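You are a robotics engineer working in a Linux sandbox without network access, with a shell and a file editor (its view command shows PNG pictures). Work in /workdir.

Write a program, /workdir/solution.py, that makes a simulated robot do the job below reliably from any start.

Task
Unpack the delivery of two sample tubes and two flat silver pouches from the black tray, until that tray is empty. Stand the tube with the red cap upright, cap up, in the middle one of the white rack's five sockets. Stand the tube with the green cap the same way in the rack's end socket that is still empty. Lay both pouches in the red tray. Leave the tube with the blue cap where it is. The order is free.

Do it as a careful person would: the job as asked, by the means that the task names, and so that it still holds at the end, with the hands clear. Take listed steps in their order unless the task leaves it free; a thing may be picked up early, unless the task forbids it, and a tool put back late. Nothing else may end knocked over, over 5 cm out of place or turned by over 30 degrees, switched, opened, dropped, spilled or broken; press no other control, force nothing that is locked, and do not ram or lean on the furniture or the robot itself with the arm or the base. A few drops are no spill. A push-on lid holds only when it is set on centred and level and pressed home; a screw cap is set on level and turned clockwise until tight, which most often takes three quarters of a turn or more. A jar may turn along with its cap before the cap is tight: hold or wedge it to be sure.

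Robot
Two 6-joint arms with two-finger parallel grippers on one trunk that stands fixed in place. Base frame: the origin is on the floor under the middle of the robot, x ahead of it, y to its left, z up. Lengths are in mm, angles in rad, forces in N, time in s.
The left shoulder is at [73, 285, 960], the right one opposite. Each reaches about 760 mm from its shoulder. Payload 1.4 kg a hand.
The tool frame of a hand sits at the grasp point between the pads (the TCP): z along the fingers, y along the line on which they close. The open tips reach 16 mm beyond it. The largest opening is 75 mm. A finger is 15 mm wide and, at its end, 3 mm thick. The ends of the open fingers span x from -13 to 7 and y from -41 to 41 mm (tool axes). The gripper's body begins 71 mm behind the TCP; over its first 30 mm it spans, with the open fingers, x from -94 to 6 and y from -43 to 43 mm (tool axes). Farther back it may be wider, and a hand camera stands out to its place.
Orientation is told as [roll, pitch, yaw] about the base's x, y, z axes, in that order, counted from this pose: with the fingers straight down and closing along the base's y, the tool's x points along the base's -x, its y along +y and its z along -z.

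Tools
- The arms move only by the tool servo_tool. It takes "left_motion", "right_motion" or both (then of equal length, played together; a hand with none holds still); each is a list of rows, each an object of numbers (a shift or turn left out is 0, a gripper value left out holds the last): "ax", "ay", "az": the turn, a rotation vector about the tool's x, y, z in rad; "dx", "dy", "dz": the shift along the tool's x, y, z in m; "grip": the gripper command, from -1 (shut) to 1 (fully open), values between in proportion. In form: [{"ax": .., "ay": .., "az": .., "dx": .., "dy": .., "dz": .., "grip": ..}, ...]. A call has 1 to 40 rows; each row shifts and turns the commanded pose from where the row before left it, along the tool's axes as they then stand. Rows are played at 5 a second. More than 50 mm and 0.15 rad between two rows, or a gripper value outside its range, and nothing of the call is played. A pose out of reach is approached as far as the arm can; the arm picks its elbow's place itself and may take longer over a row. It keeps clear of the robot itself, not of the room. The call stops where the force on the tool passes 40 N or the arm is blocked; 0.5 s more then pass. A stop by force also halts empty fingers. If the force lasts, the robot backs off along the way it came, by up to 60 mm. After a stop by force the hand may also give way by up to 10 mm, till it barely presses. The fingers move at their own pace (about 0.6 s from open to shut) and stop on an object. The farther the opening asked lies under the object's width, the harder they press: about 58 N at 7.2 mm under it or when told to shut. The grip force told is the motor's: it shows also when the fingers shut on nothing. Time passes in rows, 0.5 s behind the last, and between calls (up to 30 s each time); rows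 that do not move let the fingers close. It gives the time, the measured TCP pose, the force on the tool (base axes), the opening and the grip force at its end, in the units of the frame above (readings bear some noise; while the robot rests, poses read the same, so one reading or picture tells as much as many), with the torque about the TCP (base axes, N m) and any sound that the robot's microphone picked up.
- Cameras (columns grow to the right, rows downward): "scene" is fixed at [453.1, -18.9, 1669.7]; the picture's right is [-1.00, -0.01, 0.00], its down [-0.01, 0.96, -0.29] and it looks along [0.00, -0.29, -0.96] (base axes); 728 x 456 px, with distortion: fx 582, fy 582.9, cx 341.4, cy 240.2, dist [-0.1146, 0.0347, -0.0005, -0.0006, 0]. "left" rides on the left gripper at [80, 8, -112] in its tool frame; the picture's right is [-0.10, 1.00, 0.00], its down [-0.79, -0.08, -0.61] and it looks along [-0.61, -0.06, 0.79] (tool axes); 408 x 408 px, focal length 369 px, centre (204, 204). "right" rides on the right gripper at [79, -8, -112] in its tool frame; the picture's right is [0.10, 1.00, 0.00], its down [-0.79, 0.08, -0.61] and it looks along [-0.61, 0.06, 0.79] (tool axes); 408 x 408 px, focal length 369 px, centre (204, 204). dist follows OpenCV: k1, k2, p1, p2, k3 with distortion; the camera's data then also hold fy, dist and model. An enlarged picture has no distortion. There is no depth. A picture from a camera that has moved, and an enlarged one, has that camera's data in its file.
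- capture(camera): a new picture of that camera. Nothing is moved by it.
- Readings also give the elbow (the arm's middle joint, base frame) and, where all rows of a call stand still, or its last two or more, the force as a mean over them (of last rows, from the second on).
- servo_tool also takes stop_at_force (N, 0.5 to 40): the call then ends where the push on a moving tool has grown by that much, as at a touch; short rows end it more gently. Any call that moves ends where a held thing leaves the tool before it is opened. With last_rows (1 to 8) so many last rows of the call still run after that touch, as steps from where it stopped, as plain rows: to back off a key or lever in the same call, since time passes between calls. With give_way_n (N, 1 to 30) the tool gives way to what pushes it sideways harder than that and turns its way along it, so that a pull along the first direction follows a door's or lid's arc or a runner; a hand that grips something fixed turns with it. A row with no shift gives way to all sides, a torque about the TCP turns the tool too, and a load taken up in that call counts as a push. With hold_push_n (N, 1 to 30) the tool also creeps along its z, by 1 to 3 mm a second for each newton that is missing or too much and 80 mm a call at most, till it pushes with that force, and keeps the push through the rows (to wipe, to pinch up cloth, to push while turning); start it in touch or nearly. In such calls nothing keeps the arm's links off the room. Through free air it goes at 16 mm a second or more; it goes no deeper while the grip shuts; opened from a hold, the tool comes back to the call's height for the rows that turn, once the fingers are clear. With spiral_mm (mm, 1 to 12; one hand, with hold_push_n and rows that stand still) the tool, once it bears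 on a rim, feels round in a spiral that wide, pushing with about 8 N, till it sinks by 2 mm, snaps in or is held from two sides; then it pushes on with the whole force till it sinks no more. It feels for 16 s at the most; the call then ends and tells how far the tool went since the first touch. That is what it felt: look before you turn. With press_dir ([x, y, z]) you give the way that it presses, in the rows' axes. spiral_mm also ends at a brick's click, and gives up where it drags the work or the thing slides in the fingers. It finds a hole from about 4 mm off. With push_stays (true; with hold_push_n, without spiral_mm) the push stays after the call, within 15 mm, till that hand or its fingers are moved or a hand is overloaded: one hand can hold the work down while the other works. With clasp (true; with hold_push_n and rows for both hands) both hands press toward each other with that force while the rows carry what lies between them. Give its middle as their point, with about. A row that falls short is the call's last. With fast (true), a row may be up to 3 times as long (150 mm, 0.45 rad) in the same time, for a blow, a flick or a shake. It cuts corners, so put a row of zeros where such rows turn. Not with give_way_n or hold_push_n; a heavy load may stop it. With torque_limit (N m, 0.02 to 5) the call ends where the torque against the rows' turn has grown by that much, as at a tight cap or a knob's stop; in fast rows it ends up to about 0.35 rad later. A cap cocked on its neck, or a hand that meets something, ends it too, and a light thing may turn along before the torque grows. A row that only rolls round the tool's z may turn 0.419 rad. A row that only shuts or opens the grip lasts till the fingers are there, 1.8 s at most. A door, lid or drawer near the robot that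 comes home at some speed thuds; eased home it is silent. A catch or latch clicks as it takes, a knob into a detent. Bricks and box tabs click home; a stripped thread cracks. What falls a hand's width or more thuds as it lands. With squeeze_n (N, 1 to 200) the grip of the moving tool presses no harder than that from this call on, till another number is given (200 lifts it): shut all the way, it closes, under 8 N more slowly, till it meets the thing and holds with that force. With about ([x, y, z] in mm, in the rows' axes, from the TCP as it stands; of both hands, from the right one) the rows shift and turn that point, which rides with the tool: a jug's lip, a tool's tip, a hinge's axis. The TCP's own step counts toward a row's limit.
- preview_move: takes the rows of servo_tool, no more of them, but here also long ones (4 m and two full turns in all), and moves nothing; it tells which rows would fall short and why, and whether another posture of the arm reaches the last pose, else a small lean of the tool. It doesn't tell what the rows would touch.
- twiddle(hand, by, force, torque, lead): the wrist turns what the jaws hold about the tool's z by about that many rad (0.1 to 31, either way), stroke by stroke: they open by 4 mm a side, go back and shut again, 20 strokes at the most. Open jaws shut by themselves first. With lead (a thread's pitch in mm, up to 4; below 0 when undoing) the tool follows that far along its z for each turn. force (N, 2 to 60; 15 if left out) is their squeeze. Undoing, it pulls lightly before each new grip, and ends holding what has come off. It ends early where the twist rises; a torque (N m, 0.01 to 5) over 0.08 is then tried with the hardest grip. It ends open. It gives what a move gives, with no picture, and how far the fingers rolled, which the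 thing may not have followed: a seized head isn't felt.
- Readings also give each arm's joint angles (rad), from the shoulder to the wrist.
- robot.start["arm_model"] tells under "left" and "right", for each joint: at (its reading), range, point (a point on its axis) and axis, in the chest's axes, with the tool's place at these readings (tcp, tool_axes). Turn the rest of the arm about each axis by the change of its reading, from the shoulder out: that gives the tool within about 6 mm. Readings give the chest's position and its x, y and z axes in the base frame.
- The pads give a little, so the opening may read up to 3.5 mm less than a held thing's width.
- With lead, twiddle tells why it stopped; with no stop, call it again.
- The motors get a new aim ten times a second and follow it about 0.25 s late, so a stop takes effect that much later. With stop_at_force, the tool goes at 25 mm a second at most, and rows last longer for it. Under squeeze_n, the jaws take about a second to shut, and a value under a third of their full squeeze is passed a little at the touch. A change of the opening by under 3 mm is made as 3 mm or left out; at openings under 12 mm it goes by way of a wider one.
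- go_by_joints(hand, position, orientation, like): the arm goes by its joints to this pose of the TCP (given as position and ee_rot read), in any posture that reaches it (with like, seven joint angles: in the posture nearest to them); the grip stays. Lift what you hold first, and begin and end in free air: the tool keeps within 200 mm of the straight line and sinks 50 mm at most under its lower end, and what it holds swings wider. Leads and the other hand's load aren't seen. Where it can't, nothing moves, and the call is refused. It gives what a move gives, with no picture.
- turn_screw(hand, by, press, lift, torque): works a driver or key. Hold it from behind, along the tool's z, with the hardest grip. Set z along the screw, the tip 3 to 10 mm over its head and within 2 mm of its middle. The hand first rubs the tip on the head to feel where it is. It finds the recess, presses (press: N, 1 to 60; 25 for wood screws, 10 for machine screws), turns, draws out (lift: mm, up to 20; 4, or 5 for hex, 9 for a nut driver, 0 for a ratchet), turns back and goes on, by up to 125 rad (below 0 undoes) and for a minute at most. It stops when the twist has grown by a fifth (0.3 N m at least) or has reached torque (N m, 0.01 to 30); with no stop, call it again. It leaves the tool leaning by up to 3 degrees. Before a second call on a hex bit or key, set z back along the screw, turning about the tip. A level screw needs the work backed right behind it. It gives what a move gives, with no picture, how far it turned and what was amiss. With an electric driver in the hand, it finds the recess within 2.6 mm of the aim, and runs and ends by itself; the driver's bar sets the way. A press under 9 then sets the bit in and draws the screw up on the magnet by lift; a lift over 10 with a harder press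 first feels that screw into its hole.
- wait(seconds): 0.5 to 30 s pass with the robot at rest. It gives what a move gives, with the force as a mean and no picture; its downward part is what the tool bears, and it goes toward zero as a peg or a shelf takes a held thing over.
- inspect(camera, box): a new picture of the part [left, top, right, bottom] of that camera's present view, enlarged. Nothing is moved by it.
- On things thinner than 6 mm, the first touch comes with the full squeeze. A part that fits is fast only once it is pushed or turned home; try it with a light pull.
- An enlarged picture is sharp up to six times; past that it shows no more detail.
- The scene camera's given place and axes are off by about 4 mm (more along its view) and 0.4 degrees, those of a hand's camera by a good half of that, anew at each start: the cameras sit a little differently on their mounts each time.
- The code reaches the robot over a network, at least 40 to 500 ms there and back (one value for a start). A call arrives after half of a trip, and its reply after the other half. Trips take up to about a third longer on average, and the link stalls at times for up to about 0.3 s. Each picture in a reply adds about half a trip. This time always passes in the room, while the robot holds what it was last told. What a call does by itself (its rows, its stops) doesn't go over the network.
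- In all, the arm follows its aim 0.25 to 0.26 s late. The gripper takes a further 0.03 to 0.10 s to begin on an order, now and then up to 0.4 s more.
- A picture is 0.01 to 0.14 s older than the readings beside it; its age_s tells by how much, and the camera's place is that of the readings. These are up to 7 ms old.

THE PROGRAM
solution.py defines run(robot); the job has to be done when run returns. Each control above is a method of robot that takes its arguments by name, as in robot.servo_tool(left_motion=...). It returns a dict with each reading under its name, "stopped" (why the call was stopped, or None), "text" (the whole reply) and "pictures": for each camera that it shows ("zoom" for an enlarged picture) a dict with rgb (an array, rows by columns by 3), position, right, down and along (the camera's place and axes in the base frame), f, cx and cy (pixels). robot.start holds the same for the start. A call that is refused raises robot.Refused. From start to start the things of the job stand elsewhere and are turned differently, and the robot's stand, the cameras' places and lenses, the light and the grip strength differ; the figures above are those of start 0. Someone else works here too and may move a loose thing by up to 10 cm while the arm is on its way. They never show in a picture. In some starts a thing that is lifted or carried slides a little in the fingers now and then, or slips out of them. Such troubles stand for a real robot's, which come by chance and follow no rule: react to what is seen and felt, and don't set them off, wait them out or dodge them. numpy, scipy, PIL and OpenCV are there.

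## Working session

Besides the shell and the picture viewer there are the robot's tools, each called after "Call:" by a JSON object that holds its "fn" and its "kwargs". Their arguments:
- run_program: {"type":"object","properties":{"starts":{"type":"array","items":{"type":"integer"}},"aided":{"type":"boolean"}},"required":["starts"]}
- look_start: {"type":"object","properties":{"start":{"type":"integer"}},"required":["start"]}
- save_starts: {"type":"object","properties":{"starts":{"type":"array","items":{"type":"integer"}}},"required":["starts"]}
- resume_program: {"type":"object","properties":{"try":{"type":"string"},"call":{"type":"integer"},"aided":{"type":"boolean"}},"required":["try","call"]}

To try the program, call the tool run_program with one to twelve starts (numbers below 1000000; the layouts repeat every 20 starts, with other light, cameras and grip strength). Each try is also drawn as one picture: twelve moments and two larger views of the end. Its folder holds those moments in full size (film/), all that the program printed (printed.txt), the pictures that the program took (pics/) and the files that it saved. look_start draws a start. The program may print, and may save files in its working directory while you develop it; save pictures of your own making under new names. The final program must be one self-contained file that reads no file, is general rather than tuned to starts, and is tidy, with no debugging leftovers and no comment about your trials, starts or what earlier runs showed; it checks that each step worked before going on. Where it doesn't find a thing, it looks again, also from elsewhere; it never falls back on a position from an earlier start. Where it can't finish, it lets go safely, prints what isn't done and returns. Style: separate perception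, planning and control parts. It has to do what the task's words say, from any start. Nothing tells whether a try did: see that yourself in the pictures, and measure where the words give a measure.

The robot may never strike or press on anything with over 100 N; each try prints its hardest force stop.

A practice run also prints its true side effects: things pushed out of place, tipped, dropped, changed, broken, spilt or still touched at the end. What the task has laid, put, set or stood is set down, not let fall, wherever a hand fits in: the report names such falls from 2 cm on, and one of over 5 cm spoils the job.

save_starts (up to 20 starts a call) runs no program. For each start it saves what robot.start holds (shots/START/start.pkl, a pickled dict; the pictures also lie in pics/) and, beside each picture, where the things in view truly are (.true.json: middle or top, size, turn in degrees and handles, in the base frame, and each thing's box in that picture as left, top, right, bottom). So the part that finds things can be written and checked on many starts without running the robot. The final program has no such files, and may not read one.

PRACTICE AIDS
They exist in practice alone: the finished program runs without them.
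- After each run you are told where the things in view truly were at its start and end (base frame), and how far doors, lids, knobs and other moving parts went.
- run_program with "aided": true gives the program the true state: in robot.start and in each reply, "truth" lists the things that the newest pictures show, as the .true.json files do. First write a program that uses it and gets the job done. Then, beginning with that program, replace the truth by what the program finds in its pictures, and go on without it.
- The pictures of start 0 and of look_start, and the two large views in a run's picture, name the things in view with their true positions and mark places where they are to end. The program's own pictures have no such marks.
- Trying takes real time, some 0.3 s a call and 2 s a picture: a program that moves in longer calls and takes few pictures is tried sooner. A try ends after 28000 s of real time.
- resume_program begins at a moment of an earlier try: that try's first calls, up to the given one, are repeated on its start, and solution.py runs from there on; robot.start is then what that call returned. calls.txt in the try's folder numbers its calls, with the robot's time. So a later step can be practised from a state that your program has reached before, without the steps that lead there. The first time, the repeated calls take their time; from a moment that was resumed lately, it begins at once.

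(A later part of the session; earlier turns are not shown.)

View /tmp/m.png

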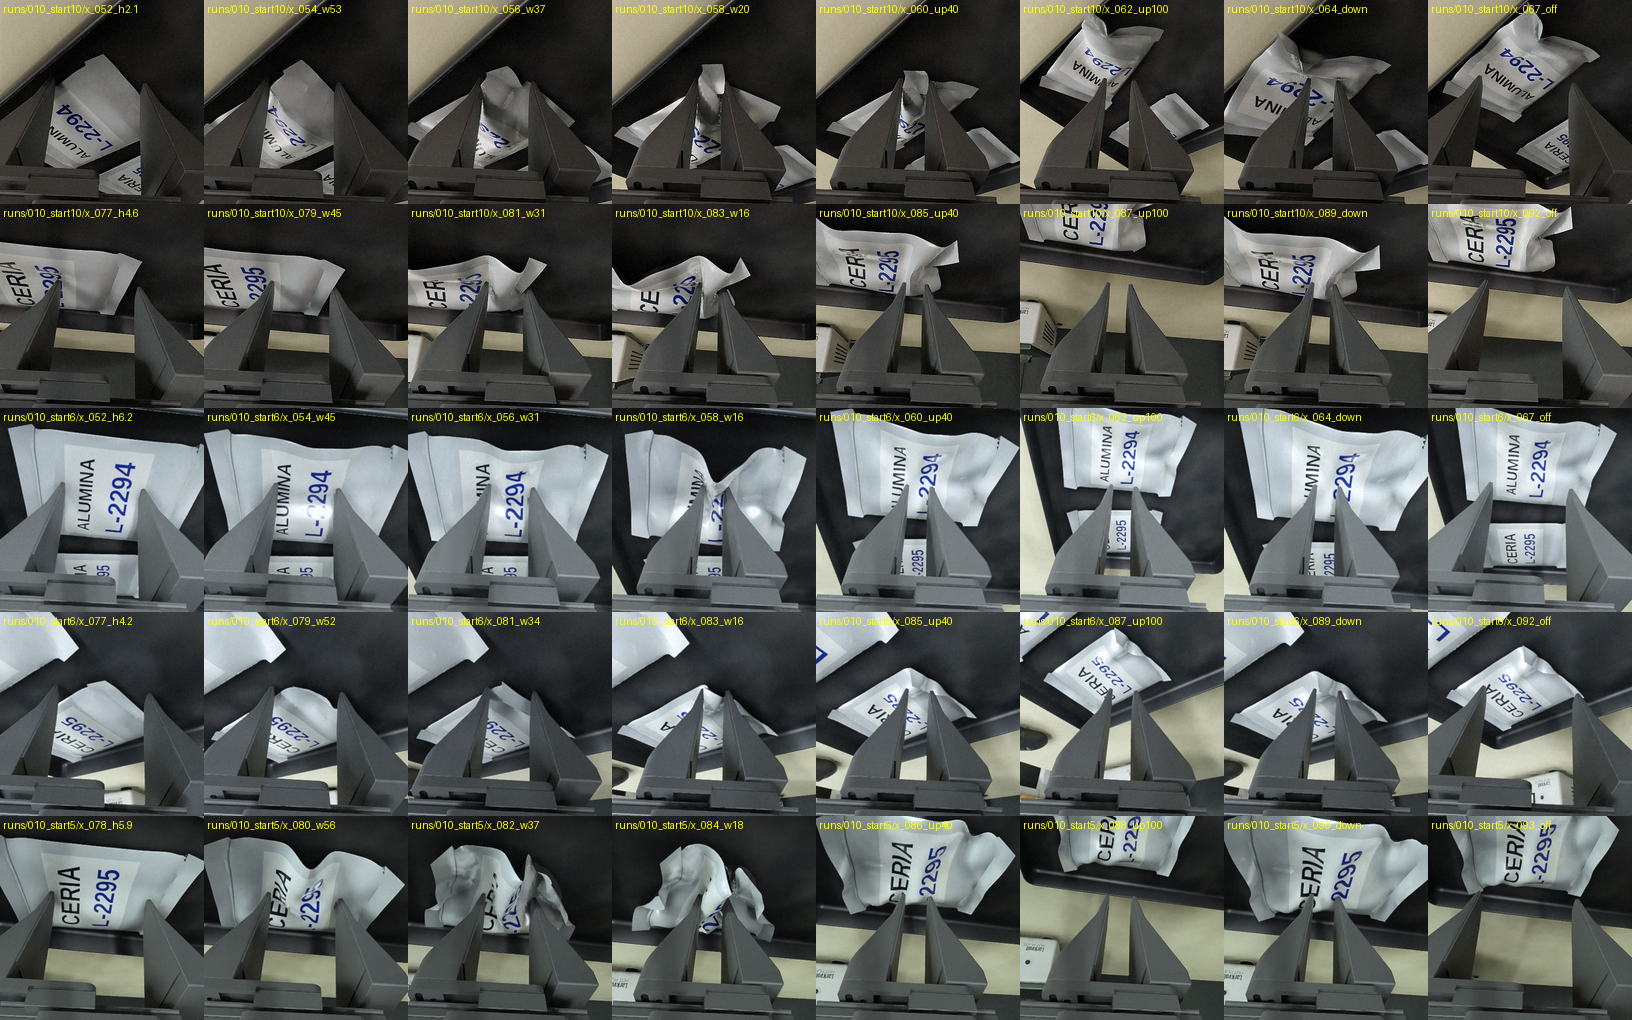

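```bash
cd /workdir && ls -la . src dev && cat dev/build.sh && cat src/0_head.py src/1_vision.py
```

```text
.:
total 104
drwxr-xr-x  9 agent agent  4096 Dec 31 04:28 .
drwxr-xr-x 22 root  root   4096 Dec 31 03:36 ..
drwxr-xr-x  2 agent agent  4096 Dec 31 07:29 __pycache__
drwxr-xr-x  2 agent agent  4096 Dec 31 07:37 dev
drwxr-xr-x  2 agent agent  4096 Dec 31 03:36 pics
drwxr-xr-x 31 agent agent  4096 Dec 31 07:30 runs
drwxr-xr-x 21 agent agent  4096 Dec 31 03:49 shots
-rw-r--r--  1 agent agent 65794 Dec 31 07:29 solution.py
drwxr-xr-x  2 agent agent  4096 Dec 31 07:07 src
drwxr-xr-x  3 agent agent  4096 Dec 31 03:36 start0

dev:
total 88
drwxr-xr-x 2 agent agent 4096 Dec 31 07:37 .
drwxr-xr-x 9 agent agent 4096 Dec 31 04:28 ..
-rw-r--r-- 1 agent agent 4953 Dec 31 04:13 base0.py
-rwxr-xr-x 1 agent agent  168 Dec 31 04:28 build.sh
-rw-r--r-- 1 agent agent 2711 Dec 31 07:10 debug.py
-rw-r--r-- 1 agent agent 1094 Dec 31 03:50 e1.py
-rw-r--r-- 1 agent agent  513 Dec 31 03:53 e2.py
-rw-r--r-- 1 agent agent  577 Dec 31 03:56 e3.py
-rw-r--r-- 1 agent agent 1453 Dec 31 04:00 e4.py
-rw-r--r-- 1 agent agent 1847 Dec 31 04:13 e5.py
-rw-r--r-- 1 agent agent  562 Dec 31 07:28 ends.py
-rw-r--r-- 1 agent agent 5593 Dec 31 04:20 fit0.py
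-rw-r--r-- 1 agent agent 2107 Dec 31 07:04 lib.py
-rw-r--r-- 1 agent agent  579 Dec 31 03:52 mont.py
-rw-r--r-- 1 agent agent  456 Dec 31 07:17 p1.py
-rw-r--r-- 1 agent agent 2979 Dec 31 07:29 p2.py
-rwxr-xr-x 1 agent agent  294 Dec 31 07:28 pl.sh
-rwxr-xr-x 1 agent agent  845 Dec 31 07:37 ps.sh
-rw-r--r-- 1 agent agent  888 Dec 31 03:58 util.py
-rw-r--r-- 1 agent agent  566 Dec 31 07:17 which.py

src:
total 76
drwxr-xr-x 2 agent agent  4096 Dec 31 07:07 .
drwxr-xr-x 9 agent agent  4096 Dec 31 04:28 ..
-rw-r--r-- 1 agent agent  2764 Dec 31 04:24 0_head.py
-rw-r--r-- 1 agent agent 19881 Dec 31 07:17 1_vision.py
-rw-r--r-- 1 agent agent 10565 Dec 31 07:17 2_things.py
-rw-r--r-- 1 agent agent  9446 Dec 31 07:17 3_plan.py
-rw-r--r-- 1 agent agent  3593 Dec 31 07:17 4_control.py
-rw-r--r-- 1 agent agent 13289 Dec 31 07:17 5_job.py
#!/bin/bash
# build.sh [extra files]: development build with logging
cd /workdir; cat src/*.py "$@" dev/debug.py > solution.py; python3 -m py_compile solution.py; date
"""Unpack two sample tubes and two pouches from the black tray.

Parts: geometry, perception (pictures -> places of things and of the hand),
planning (places -> hand poses), control (hand poses -> robot calls), the job.
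Lengths are in mm, angles in rad.
"""
from dataclasses import dataclass, field

import cv2
import numpy as np

# ----------------------------------------------------------------------------
# Geometry
# ----------------------------------------------------------------------------

UP = np.array([0.0, 0.0, 1.0])
FINGERS_DOWN = np.diag([-1.0, 1.0, -1.0])
DEG = np.pi / 180


def turn(vector):
    return cv2.Rodrigues(np.asarray(vector, float))[0]


def turn_vector(matrix):
    return cv2.Rodrigues(np.ascontiguousarray(matrix))[0].ravel()


def unit(vector):
    return vector / (np.linalg.norm(vector, axis=-1, keepdims=True) + 1e-12)


def wrap(angle, period=2 * np.pi):
    return (angle + period / 2) % period - period / 2


def bearing(vector):
    return float(np.arctan2(vector[1], vector[0]))


def level(angle):
    """The level unit vector with this bearing."""
    return np.array([np.cos(angle), np.sin(angle), 0.0])


def apart(a, b):
    """Distance between two points as seen from above."""
    return float(np.hypot(a[0] - b[0], a[1] - b[1]))


def lean(axis):
    """Angle between an axis and the vertical."""
    return float(np.arccos(np.clip(axis[2], -1, 1)))


def swing(a, b):
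    """The shortest turn that takes unit vector a to unit vector b."""
    normal = np.cross(a, b)
    return turn(unit(normal) * np.arctan2(np.linalg.norm(normal), a @ b))


@dataclass(frozen=True, eq=False)
class Pose:
    p: np.ndarray
    R: np.ndarray = field(default_factory=lambda: np.eye(3))

    @staticmethod
    def flat(x, y, z, yaw=0.0):
        return Pose(np.array([x, y, z], float), turn(UP * yaw))

    @property
    def yaw(self):
        return bearing(self.R[:, 0])

    @property
    def axis(self):
        return self.R[:, 2]

    def __mul__(self, other):
        return Pose(self.p + self.R @ other.p, self.R @ other.R)

    def inverse(self):
        return Pose(-self.R.T @ self.p, self.R.T)

    def outer(self, points):
        return np.asarray(points, float) @ self.R.T + self.p

    def inner(self, points):
        return (np.asarray(points, float) - self.p) @ self.R

    def shifted(self, shift):
        return Pose(self.p + shift, self.R)

    def at_height(self, z):
        return Pose(np.array([self.p[0], self.p[1], z]), self.R)

    def toward(self, other, share):
        return Pose(self.p + share * (other.p - self.p),
                    self.R @ turn(share * turn_vector(self.R.T @ other.R)))

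    def angle_to(self, other):
        return float(np.linalg.norm(turn_vector(self.R.T @ other.R)))


# ----------------------------------------------------------------------------
# Perception: pictures, shapes and fitting
# ----------------------------------------------------------------------------

class View:
    """A picture with its lens, the pose of its camera and a mask of usable pixels."""

    def __init__(self, picture):
        self.rgb = cv2.GaussianBlur(np.asarray(picture["rgb"], np.float32), (0, 0), 0.8)
        axes = np.array([picture["right"], picture["down"], picture["along"]], float).T
        u, _, vt = np.linalg.svd(axes)
        self.pose = Pose(np.array(picture["position"], float), u @ vt)
        self.focal = np.array([picture["f"], picture.get("fy", picture["f"])], float)
        self.centre = np.array([picture["cx"], picture["cy"]], float)
        self.dist = np.array(picture.get("dist", np.zeros(5)), float)
        self.usable = np.ones(self.rgb.shape[:2], np.uint8)
        self._channels = {}

    def pixels(self, local):
        """Pixels of points given in the camera's frame; far outside for unseen ones."""
        depth = np.maximum(local[..., 2], 1.0)
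        x, y = local[..., 0] / depth, local[..., 1] / depth
        r2 = x * x + y * y
        if self.dist.any():
            k1, k2, p1, p2, k3 = self.dist
            gain = np.where(r2 < 1.5, 1 + r2 * (k1 + r2 * (k2 + r2 * k3)), 1.0)
            x, y = (x * gain + 2 * p1 * x * y + p2 * (r2 + 2 * x * x),
                    y * gain + 2 * p2 * x * y + p1 * (r2 + 2 * y * y))
        return np.clip(np.stack([x, y], -1) * self.focal + self.centre, -9000, 9000)

    def project(self, points):
        return self.pixels(self.pose.inner(points))

    def ray(self, pixel):
        seen = ((np.asarray(pixel, float) - self.centre) / self.focal).reshape(1, 1, 2)
        x, y = cv2.undistortPoints(seen, np.eye(3), self.dist).ravel()
        return self.pose.R @ unit(np.array([x, y, 1.0]))

    def on_level(self, pixel, z):
        ray = self.ray(pixel)
        return self.pose.p + ray * (z - self.pose.p[2]) / min(ray[2], -1e-3)

    @staticmethod
    def sample(image, pixels):
        at = np.asarray(pixels, np.float32) - 0.5
        return cv2.remap(image, at[..., 0], at[..., 1], cv2.INTER_LINEAR,
                         borderMode=cv2.BORDER_REPLICATE)

    def sees(self, pixels, border=2):
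        height, width = self.usable.shape
        u, v = pixels[..., 0], pixels[..., 1]
        inside = (u > border) & (u < width - border) & (v > border) & (v < height - border)
        return inside & (self.usable[np.clip(v, 0, height - 1).astype(int),
                                     np.clip(u, 0, width - 1).astype(int)] > 0)

    def silhouette(self, points, margin=0):
        """Mask of the convex hull of these points."""
        mask = np.zeros_like(self.usable)
        local = self.pose.inner(points)
        local = local[local[:, 2] > 15]
        if len(local) >= 3:
            hull = cv2.convexHull(self.pixels(local).astype(np.int32))
            cv2.fillConvexPoly(mask, hull, 1)
            if margin:
                cv2.polylines(mask, [hull], True, 1, 2 * margin)
        return mask > 0

    def channel(self, name):
        """An image that is high on things of that kind and steps down at their edges."""
        if name not in self._channels:
            r, g, b = cv2.split(self.rgb)
            self._channels[name] = {
                "dark": lambda: (b - r - g) / 100,
                "white": lambda: b / 100,
                "red": lambda: (r - 1.3 * g) / 70,
                "green": lambda: (g - 1.2 * r) / 60,
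                "blue": lambda: (b - 1.2 * r) / 80,
            }[name]()
        return self._channels[name]

    def learn_channel(self, name, colour):
        """Add a channel that is high where the picture has this colour."""
        self._channels[name] = -np.minimum(np.linalg.norm(self.rgb - colour, axis=2), 110) / 90

    def coloured(self, name):
        """Mask of the strongly red, green or blue pixels."""
        r, g, b = cv2.split(self.rgb + 4)
        if name == "red":
            return (r > 2.1 * g) & (r > 2.0 * b) & (r > 55)
        if name == "green":
            return (g > 1.35 * r) & (g > 1.1 * b) & (g > 45)
        return (b > 2.2 * r) & (b > 1.3 * g) & (g > 1.35 * r) & (b > 55)


def block(low, high):
    return np.array([[x, y, z] for x in (low[0], high[0]) for y in (low[1], high[1])
                     for z in (low[2], high[2])], float)


def rounded_outline(half_x, half_y, radius, spacing):
    """Points and outward normals round a rectangle with rounded corners."""
    points, normals = [], []
    for side, (out, along) in enumerate([(half_x, half_y), (half_y, half_x)] * 2):
        frame = turn(UP * side * np.pi / 2)
        straight = along - radius
        for s in np.linspace(-straight, straight, int(2 * straight / spacing) + 1):
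            points.append(frame @ [out, s, 0])
            normals.append(frame[:, 0])
        for angle in (22 * DEG, 45 * DEG, 68 * DEG):
            points.append(frame @ ([out - radius, straight, 0] + radius * level(angle)))
            normals.append(frame @ level(angle))
    return np.array(points), np.array(normals)


def inset(x, y, half_x, half_y):
    """How far inside a rectangle these points lie (below 0 outside)."""
    return np.minimum(half_x - np.abs(x), half_y - np.abs(y))


class Tray:
    """An open tray; its origin is under its middle."""
    FLOOR = 4.0

    def __init__(self, half_x, half_y, height, corner, foot_inset, foot_z, channel):
        self.half = np.array([half_x, half_y])
        self.height, self.channel = height, channel
        self.radius = float(np.hypot(half_x, half_y))
        rim, self.normals = rounded_outline(half_x, half_y, corner, 6)
        self.rings = np.stack([rim + UP * height, rim - self.normals * foot_inset + UP * foot_z])
        self.hull = self.rings.reshape(-1, 3)

    def edges(self, eye):
        """Points of the outline as seen from eye, outward directions and tangents."""
        rays = self.rings - eye
        outermost = ((rays * self.normals).sum(-1) / np.maximum(-rays[..., 2], 1)).argmax(0)
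        points = self.rings[outermost, np.arange(len(self.normals))]
        return points, self.normals, np.cross(UP, self.normals)

    def pattern(self, x, y):
        depth = inset(x, y, *self.half)
        return (depth > 0) & (depth < 7), (depth < -2) & (depth > -9)

    def distance(self, points):
        """Distance of points from the walls."""
        x, y, z = points.T
        return np.hypot(np.maximum(np.abs(inset(x, y, *self.half) - 2.5) - 2.5, 0),
                        np.maximum(z - self.height, 0))


class Rack:
    """Five square sockets in a row along x; its origin is under its middle."""
    channel = "white"
    height, FLOOR, PITCH, radius = 40.0, 5.0, 40.0, 118.0
    half = np.array([107.0, 30.0])
    BOXES = ([((-107, -30, 0), (107, 30, 5)), ((-100, 14, 5), (100, 18, 40)),
              ((-100, -18, 5), (100, -14, 40))]
             + [((c - 6, -14, 5), (c + 6, 14, 40)) for c in range(-100, 101, 40)])
    hull = np.vstack([block((-107, -30, 0), (107, 30, 5)), block((-106, -18, 5), (106, 18, 40))])

    def __init__(self):
        lines = []
        for s in (1, -1):
            lines += [((-98, 18 * s, 40), (98, 18 * s, 40), (0, s, 0), 4),
                      ((106 * s, -12, 40), (106 * s, 12, 40), (s, 0, 0), 2),
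                      ((-105, 30 * s, 5), (105, 30 * s, 5), (0, s, 0), 6)]
            for c in range(-80, 81, 40):
                lines += [((c - 12, 14 * s, 40), (c + 12, 14 * s, 40), (0, -s, 0), 4),
                          ((c + 14 * s, -12, 40), (c + 14 * s, 12, 40), (-s, 0, 0), 3)]
        samples = []
        for a, b, normal, spacing in lines:
            a, b = np.array(a, float), np.array(b, float)
            count = int(np.linalg.norm(b - a) / spacing)
            samples += [(a + (b - a) * (i + 0.5) / count, normal, unit(b - a)) for i in range(count)]
        self.points, self.normals, self.tangents = (np.array(c, float) for c in zip(*samples))

    def edges(self, eye):
        points = self.points.copy()
        points[(points[:, 2] < 6) & (((eye - points) * self.normals).sum(1) > 0), 2] = 0
        start = points + 0.3 * self.normals
        rays = eye - start + 1e-9
        clear = np.ones(len(points), bool)
        for low, high in self.BOXES:
            near, far = (low - start) / rays, (high - start) / rays
            enter, leave = np.minimum(near, far).max(1), np.maximum(near, far).min(1)
            clear &= ~((leave > enter) & (enter > 1e-3))
        return points[clear], self.normals[clear], self.tangents[clear]

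    def pattern(self, x, y):
        depth = inset(x, y, 106, 18)
        hole = (inset(wrap(x, self.PITCH), y, 14, 14) > 0) & (np.abs(x) < 100)
        return (depth > 0) & ~hole, hole | ((depth < 0) & (depth > -10) & (np.abs(y) < 18))

    def distance(self, points):
        return np.min([np.linalg.norm(np.maximum(np.abs(points) - corner, 0), axis=1)
                       for corner in ((107, 30, 5), (106, 18, 40))], axis=0)


class Cylinder:
    """A cylinder round z."""

    def __init__(self, radius, low, high, channel, ends=(True, True), sides=True):
        self.radius, self.low, self.high = radius, low, high
        self.channel, self.ends, self.sides = channel, ends, sides
        self.normals = np.array([level(a) for a in np.arange(0, 360, 9) * DEG])
        self.hull = np.vstack([self.normals * radius + UP * z for z in (low, high)])

    def edges(self, eye):
        points, outward, tangents = ([np.zeros((0, 3))] for _ in range(3))
        facing = self.normals @ eye > self.radius
        for z, sign, wanted in zip((self.low, self.high), (-1, 1), self.ends):
            normals = self.normals[facing != ((eye[2] - z) * sign > 0)]
            if wanted:
                points.append(normals * self.radius + UP * z)
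                outward.append(normals + UP * sign)
                tangents.append(np.cross(UP, normals))
        distance = np.hypot(eye[0], eye[1])
        if self.sides and distance > self.radius:
            heights = np.arange(self.low + 1.5, self.high - 1, 2.0)[:, None]
            for sign in (-1, 1):
                normal = level(bearing(eye) + sign * np.arccos(self.radius / distance))
                points.append(normal * self.radius + UP * heights)
                outward.append(np.tile(normal, (len(heights), 1)))
                tangents.append(np.tile(UP, (len(heights), 1)))
        return np.vstack(points), np.vstack(outward), np.vstack(tangents)


BLACK_TRAY = Tray(139.5, 149.5, 28.3, 12.0, 1.5, 4.0, "dark")
RED_TRAY = Tray(90.5, 70.5, 28.5, 14.0, 3.0, 1.5, "red")
FIXTURES = {"black tray": BLACK_TRAY, "red tray": RED_TRAY, "rack": Rack()}
RACK = FIXTURES["rack"]
SOCKET_DEPTH = RACK.height - RACK.FLOOR

# A tube's origin is the middle of its foot.
TUBE_LENGTH, CAP_HEIGHT, CAP_RADIUS = 85.0, 13.0, 11.6
CAP_MIDDLE = TUBE_LENGTH - CAP_HEIGHT / 2
CAPS = {colour: Cylinder(CAP_RADIUS, TUBE_LENGTH - CAP_HEIGHT, TUBE_LENGTH, colour)
        for colour in ("red", "green", "blue")}
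FILLING_SIDES = Cylinder(8.55, 3.3, 48.0, "filling", ends=(False, False))
FILLING_END = Cylinder(8.55, 3.3, 48.0, "filling", ends=(True, False), sides=False)
TUBE = Cylinder(CAP_RADIUS, 0.0, TUBE_LENGTH, None)
POUCH_HALF, POUCH_THICKNESS = np.array([69.0, 47.0]), 12.0


@dataclass
class Edges:
    """Where the outline of one shape was found in a picture."""
    points: np.ndarray
    normals: np.ndarray
    found: np.ndarray
    weights: np.ndarray

    def misses(self, view, local):
        return ((view.pixels(local.outer(self.points)) - self.found) * self.normals).sum(1)


def find_edges(view, shape, local, reach, free=None):
    """Seek a shape's outline within reach pixels; local is its pose in the camera's frame."""
    points, outward, tangents = shape.edges(local.inner(np.zeros(3)))
    pixels = view.pixels(local.outer(points))
    keep = view.sees(pixels, 3) & (local.outer(points)[:, 2] > 20)
    if free is not None:
        keep[keep] = free[pixels[keep, 1].astype(int), pixels[keep, 0].astype(int)]
    points, outward, tangents, pixels = points[keep], outward[keep], tangents[keep], pixels[keep]
    if not len(points):
        return Edges(points, pixels, pixels, np.zeros(0))
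    along = unit(view.pixels(local.outer(points + 0.5 * tangents)) - pixels)
    normals = np.stack([-along[:, 1], along[:, 0]], 1)
    outside = view.pixels(local.outer(points + 0.5 * outward)) - pixels
    normals *= np.sign((outside * normals).sum(1))[:, None]
    steps = np.arange(-reach - 1.5, reach + 1.6, 0.5)
    lines = pixels[:, None] + normals[:, None] * steps[:, None]
    image = view.channel(shape.channel)
    profile = sum(view.sample(image, lines + along[:, None] * s) for s in (-1.5, 0, 1.5)) / 3
    drop, steps = profile[:, :-4] - profile[:, 4:], steps[2:-2]
    merit = np.minimum(drop, 0.3 + 0.05 * drop) * np.exp(-0.5 * (steps / reach) ** 2)
    rows, best = np.arange(len(points)), merit[:, 1:-1].argmax(1) + 1
    for _ in range(3):
        here = drop[rows, best]
        best = np.clip(best + (drop[rows, best + 1] > here) - (drop[rows, best - 1] > here),
                       1, len(steps) - 2)
    before, peak, after = drop[rows, best - 1], drop[rows, best], drop[rows, best + 1]
    fine = 0.5 * (before - after) / np.minimum(before - 2 * peak + after, -1e-6)
    offsets = steps[best] + 0.5 * np.clip(fine, -1, 1)
    return Edges(points, normals, pixels + normals * offsets[:, None],
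                 np.clip((peak - 0.04) / 0.1, 0, 1))


@dataclass
class Fit:
    x: np.ndarray
    covariance: np.ndarray
    matched: np.ndarray
    sought: np.ndarray

    @property
    def shares(self):
        return self.matched / np.maximum(self.sought, 1)


def fit_shapes(view, shapes, place, mean, covariance, reaches, guess=None, free=None):
    """Fit parameters x, under a Gaussian prior, so that the shapes' outlines lie on edges.

    place(x) gives each shape's pose in the camera's frame.
    """
    x = np.array(mean if guess is None else guess, float)
    prior = np.linalg.inv(covariance)
    nudges = np.sqrt(np.diag(covariance)) * 1e-3
    free = free or [None] * len(shapes)
    for reach in reaches:
        edges = [find_edges(view, shape, local, reach, mask)
                 for shape, local, mask in zip(shapes, place(x), free)]

        def misses(at):
            return [e.misses(view, local) for e, local in zip(edges, place(at))]

        strength = np.concatenate([e.weights for e in edges])
        here = np.concatenate(misses(x))
        slope = np.stack([(np.concatenate(misses(x + step)) - here) / step.sum()
                          for step in np.diag(nudges)], 1)
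        change = np.zeros_like(x)
        for _ in range(5):
            weights = 0.5 * strength / (1 + ((here + slope @ change) / (reach / 3)) ** 2) ** 2
            information = (slope.T * weights) @ slope + prior
            change = -np.linalg.solve(information, (slope.T * weights) @ here + prior @ (x - mean))
        x = x + change
    matched = [(e.weights * (np.abs(m) < 1.5)).sum() for e, m in zip(edges, misses(x))]
    return Fit(x, np.linalg.inv(information), np.array(matched),
               np.array([len(e.weights) for e in edges]))


def spread(*deviations):
    return np.diag(np.square(np.array(deviations, float)))


class Plan:
    """A view redrawn as seen from above, true to scale on one level."""

    def __init__(self, view, z, region, step):
        (x0, y0), (x1, y1) = region
        self.view, self.z, self.step = view, z, step
        self.x, self.y = np.meshgrid(np.arange(x0, x1, step), np.arange(y0, y1, step))
        self.pixels = view.project(np.stack([self.x, self.y, np.full_like(self.x, z)], -1))
        self.seen = view.sees(self.pixels)

    def redraw(self, image):
        return self.view.sample(np.asarray(image, np.float32), self.pixels)

    def usual(self, values):
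        return float(np.median(values[self.seen]))

    def best_match(self, evidence, pattern, radius, angles):
        """Score and pose of the pattern that has most evidence inside and least around it."""
        count = int(radius / self.step) + 1
        x, y = np.meshgrid(*[np.arange(-count, count + 1) * self.step] * 2)
        evidence = np.where(self.seen, evidence, 0).astype(np.float32)
        best = (-np.inf, None)
        for angle in angles:
            c, s = np.cos(angle), np.sin(angle)
            inside, around = pattern(c * x + s * y, c * y - s * x)
            kernel = (inside / inside.sum() - around / around.sum()).astype(np.float32)
            scores = cv2.filter2D(evidence, -1, kernel, borderType=cv2.BORDER_CONSTANT)
            at = np.unravel_index(scores.argmax(), scores.shape)
            if scores[at] > best[0]:
                best = (float(scores[at]), Pose.flat(self.x[at], self.y[at], self.z, angle))
        return best


def around(point, radius):
    return (point[0] - radius, point[1] - radius), (point[0] + radius, point[1] + radius)


def search_fixture(view, shape, bench, region, angles=None):
    """Score and rough pose of a tray or the rack."""
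    plan = Plan(view, bench + shape.height, region, 2.0 if shape is RACK else 3.5)
    if not plan.seen.any():
        return 0.0, None
    red, green, blue = cv2.split(np.log(plan.redraw(view.rgb) + 8))
    light, cold = green - plan.usual(green), blue - green - plan.usual(blue - green)
    if shape is RED_TRAY:
        evidence = np.clip(2 * (red - green - 0.4), -0.5, 0.5)
    elif shape is RACK:
        evidence = np.clip(light + np.minimum(2 * cold, 0.3), -0.5, 0.6)
    else:
        evidence = np.clip(np.minimum(-light - 0.3, 5 * (cold - 0.07)), -0.4, 0.4)
    if angles is None:
        angles = np.arange(-90, 90, 3) * DEG
    score, pose = plan.best_match(evidence, shape.pattern, shape.radius + 20, angles)
    return score, pose.at_height(bench)


def refine_fixture(view, shape, pose, reaches=(8, 5, 3, 3), free=None, rise=0.01):
    """A fixture's pose fitted to its edges, and the fit."""
    to_camera = view.pose.inverse()
    fit = fit_shapes(view, [shape], lambda x: [to_camera * Pose.flat(*x)],
                     np.r_[pose.p, pose.yaw], spread(8, 8, rise, 4 * DEG), reaches, free=[free])
    return Pose.flat(*fit.x), fit


def find_bench(view, region, heights):
    """The height of the bench, from the size at which a tray shows."""
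    angles = np.arange(-90, 90, 4.5) * DEG
    for shape in (RED_TRAY, BLACK_TRAY):
        found = [search_fixture(view, shape, z, region, angles) for z in heights]
        found = sorted((f for f in found if f[1]), key=lambda f: -f[0])[:3]
        fits = [refine_fixture(view, shape, pose, (8, 5, 3, 3), rise=40) for _, pose in found]
        fits = [(fit.matched[0], pose.p[2]) for pose, fit in fits if fit.shares[0] > 0.7]
        if fits:
            return max(fits)[1]
    return None


def refine_bench(view, fixtures):
    """The bench's height and the fixtures' poses, fitted together."""
    names, to_camera = list(fixtures), view.pose.inverse()

    def poses(x):
        return [Pose.flat(a, b, x[0], yaw) for a, b, yaw in x[1:].reshape(-1, 3)]

    mean = np.concatenate([[fixtures[names[0]].p[2]]]
                          + [np.r_[fixtures[n].p[:2], fixtures[n].yaw] for n in names])
    fit = fit_shapes(view, [FIXTURES[n] for n in names], lambda x: [to_camera * p for p in poses(x)],
                     mean, spread(15, *[8, 8, 2 * DEG] * len(names)), (4, 3, 3))
    return float(fit.x[0]), dict(zip(names, poses(fit.x)))


def find_fixture(view, shape, bench, region, free=None):
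    _, pose = search_fixture(view, shape, bench, region)
    if pose is None:
        return None
    pose, fit = refine_fixture(view, shape, pose, (5, 3, 3) if shape is RACK else (8, 5, 3, 3), free)
    return pose if fit.shares[0] > 0.4 and fit.matched[0] > 30 else None
```

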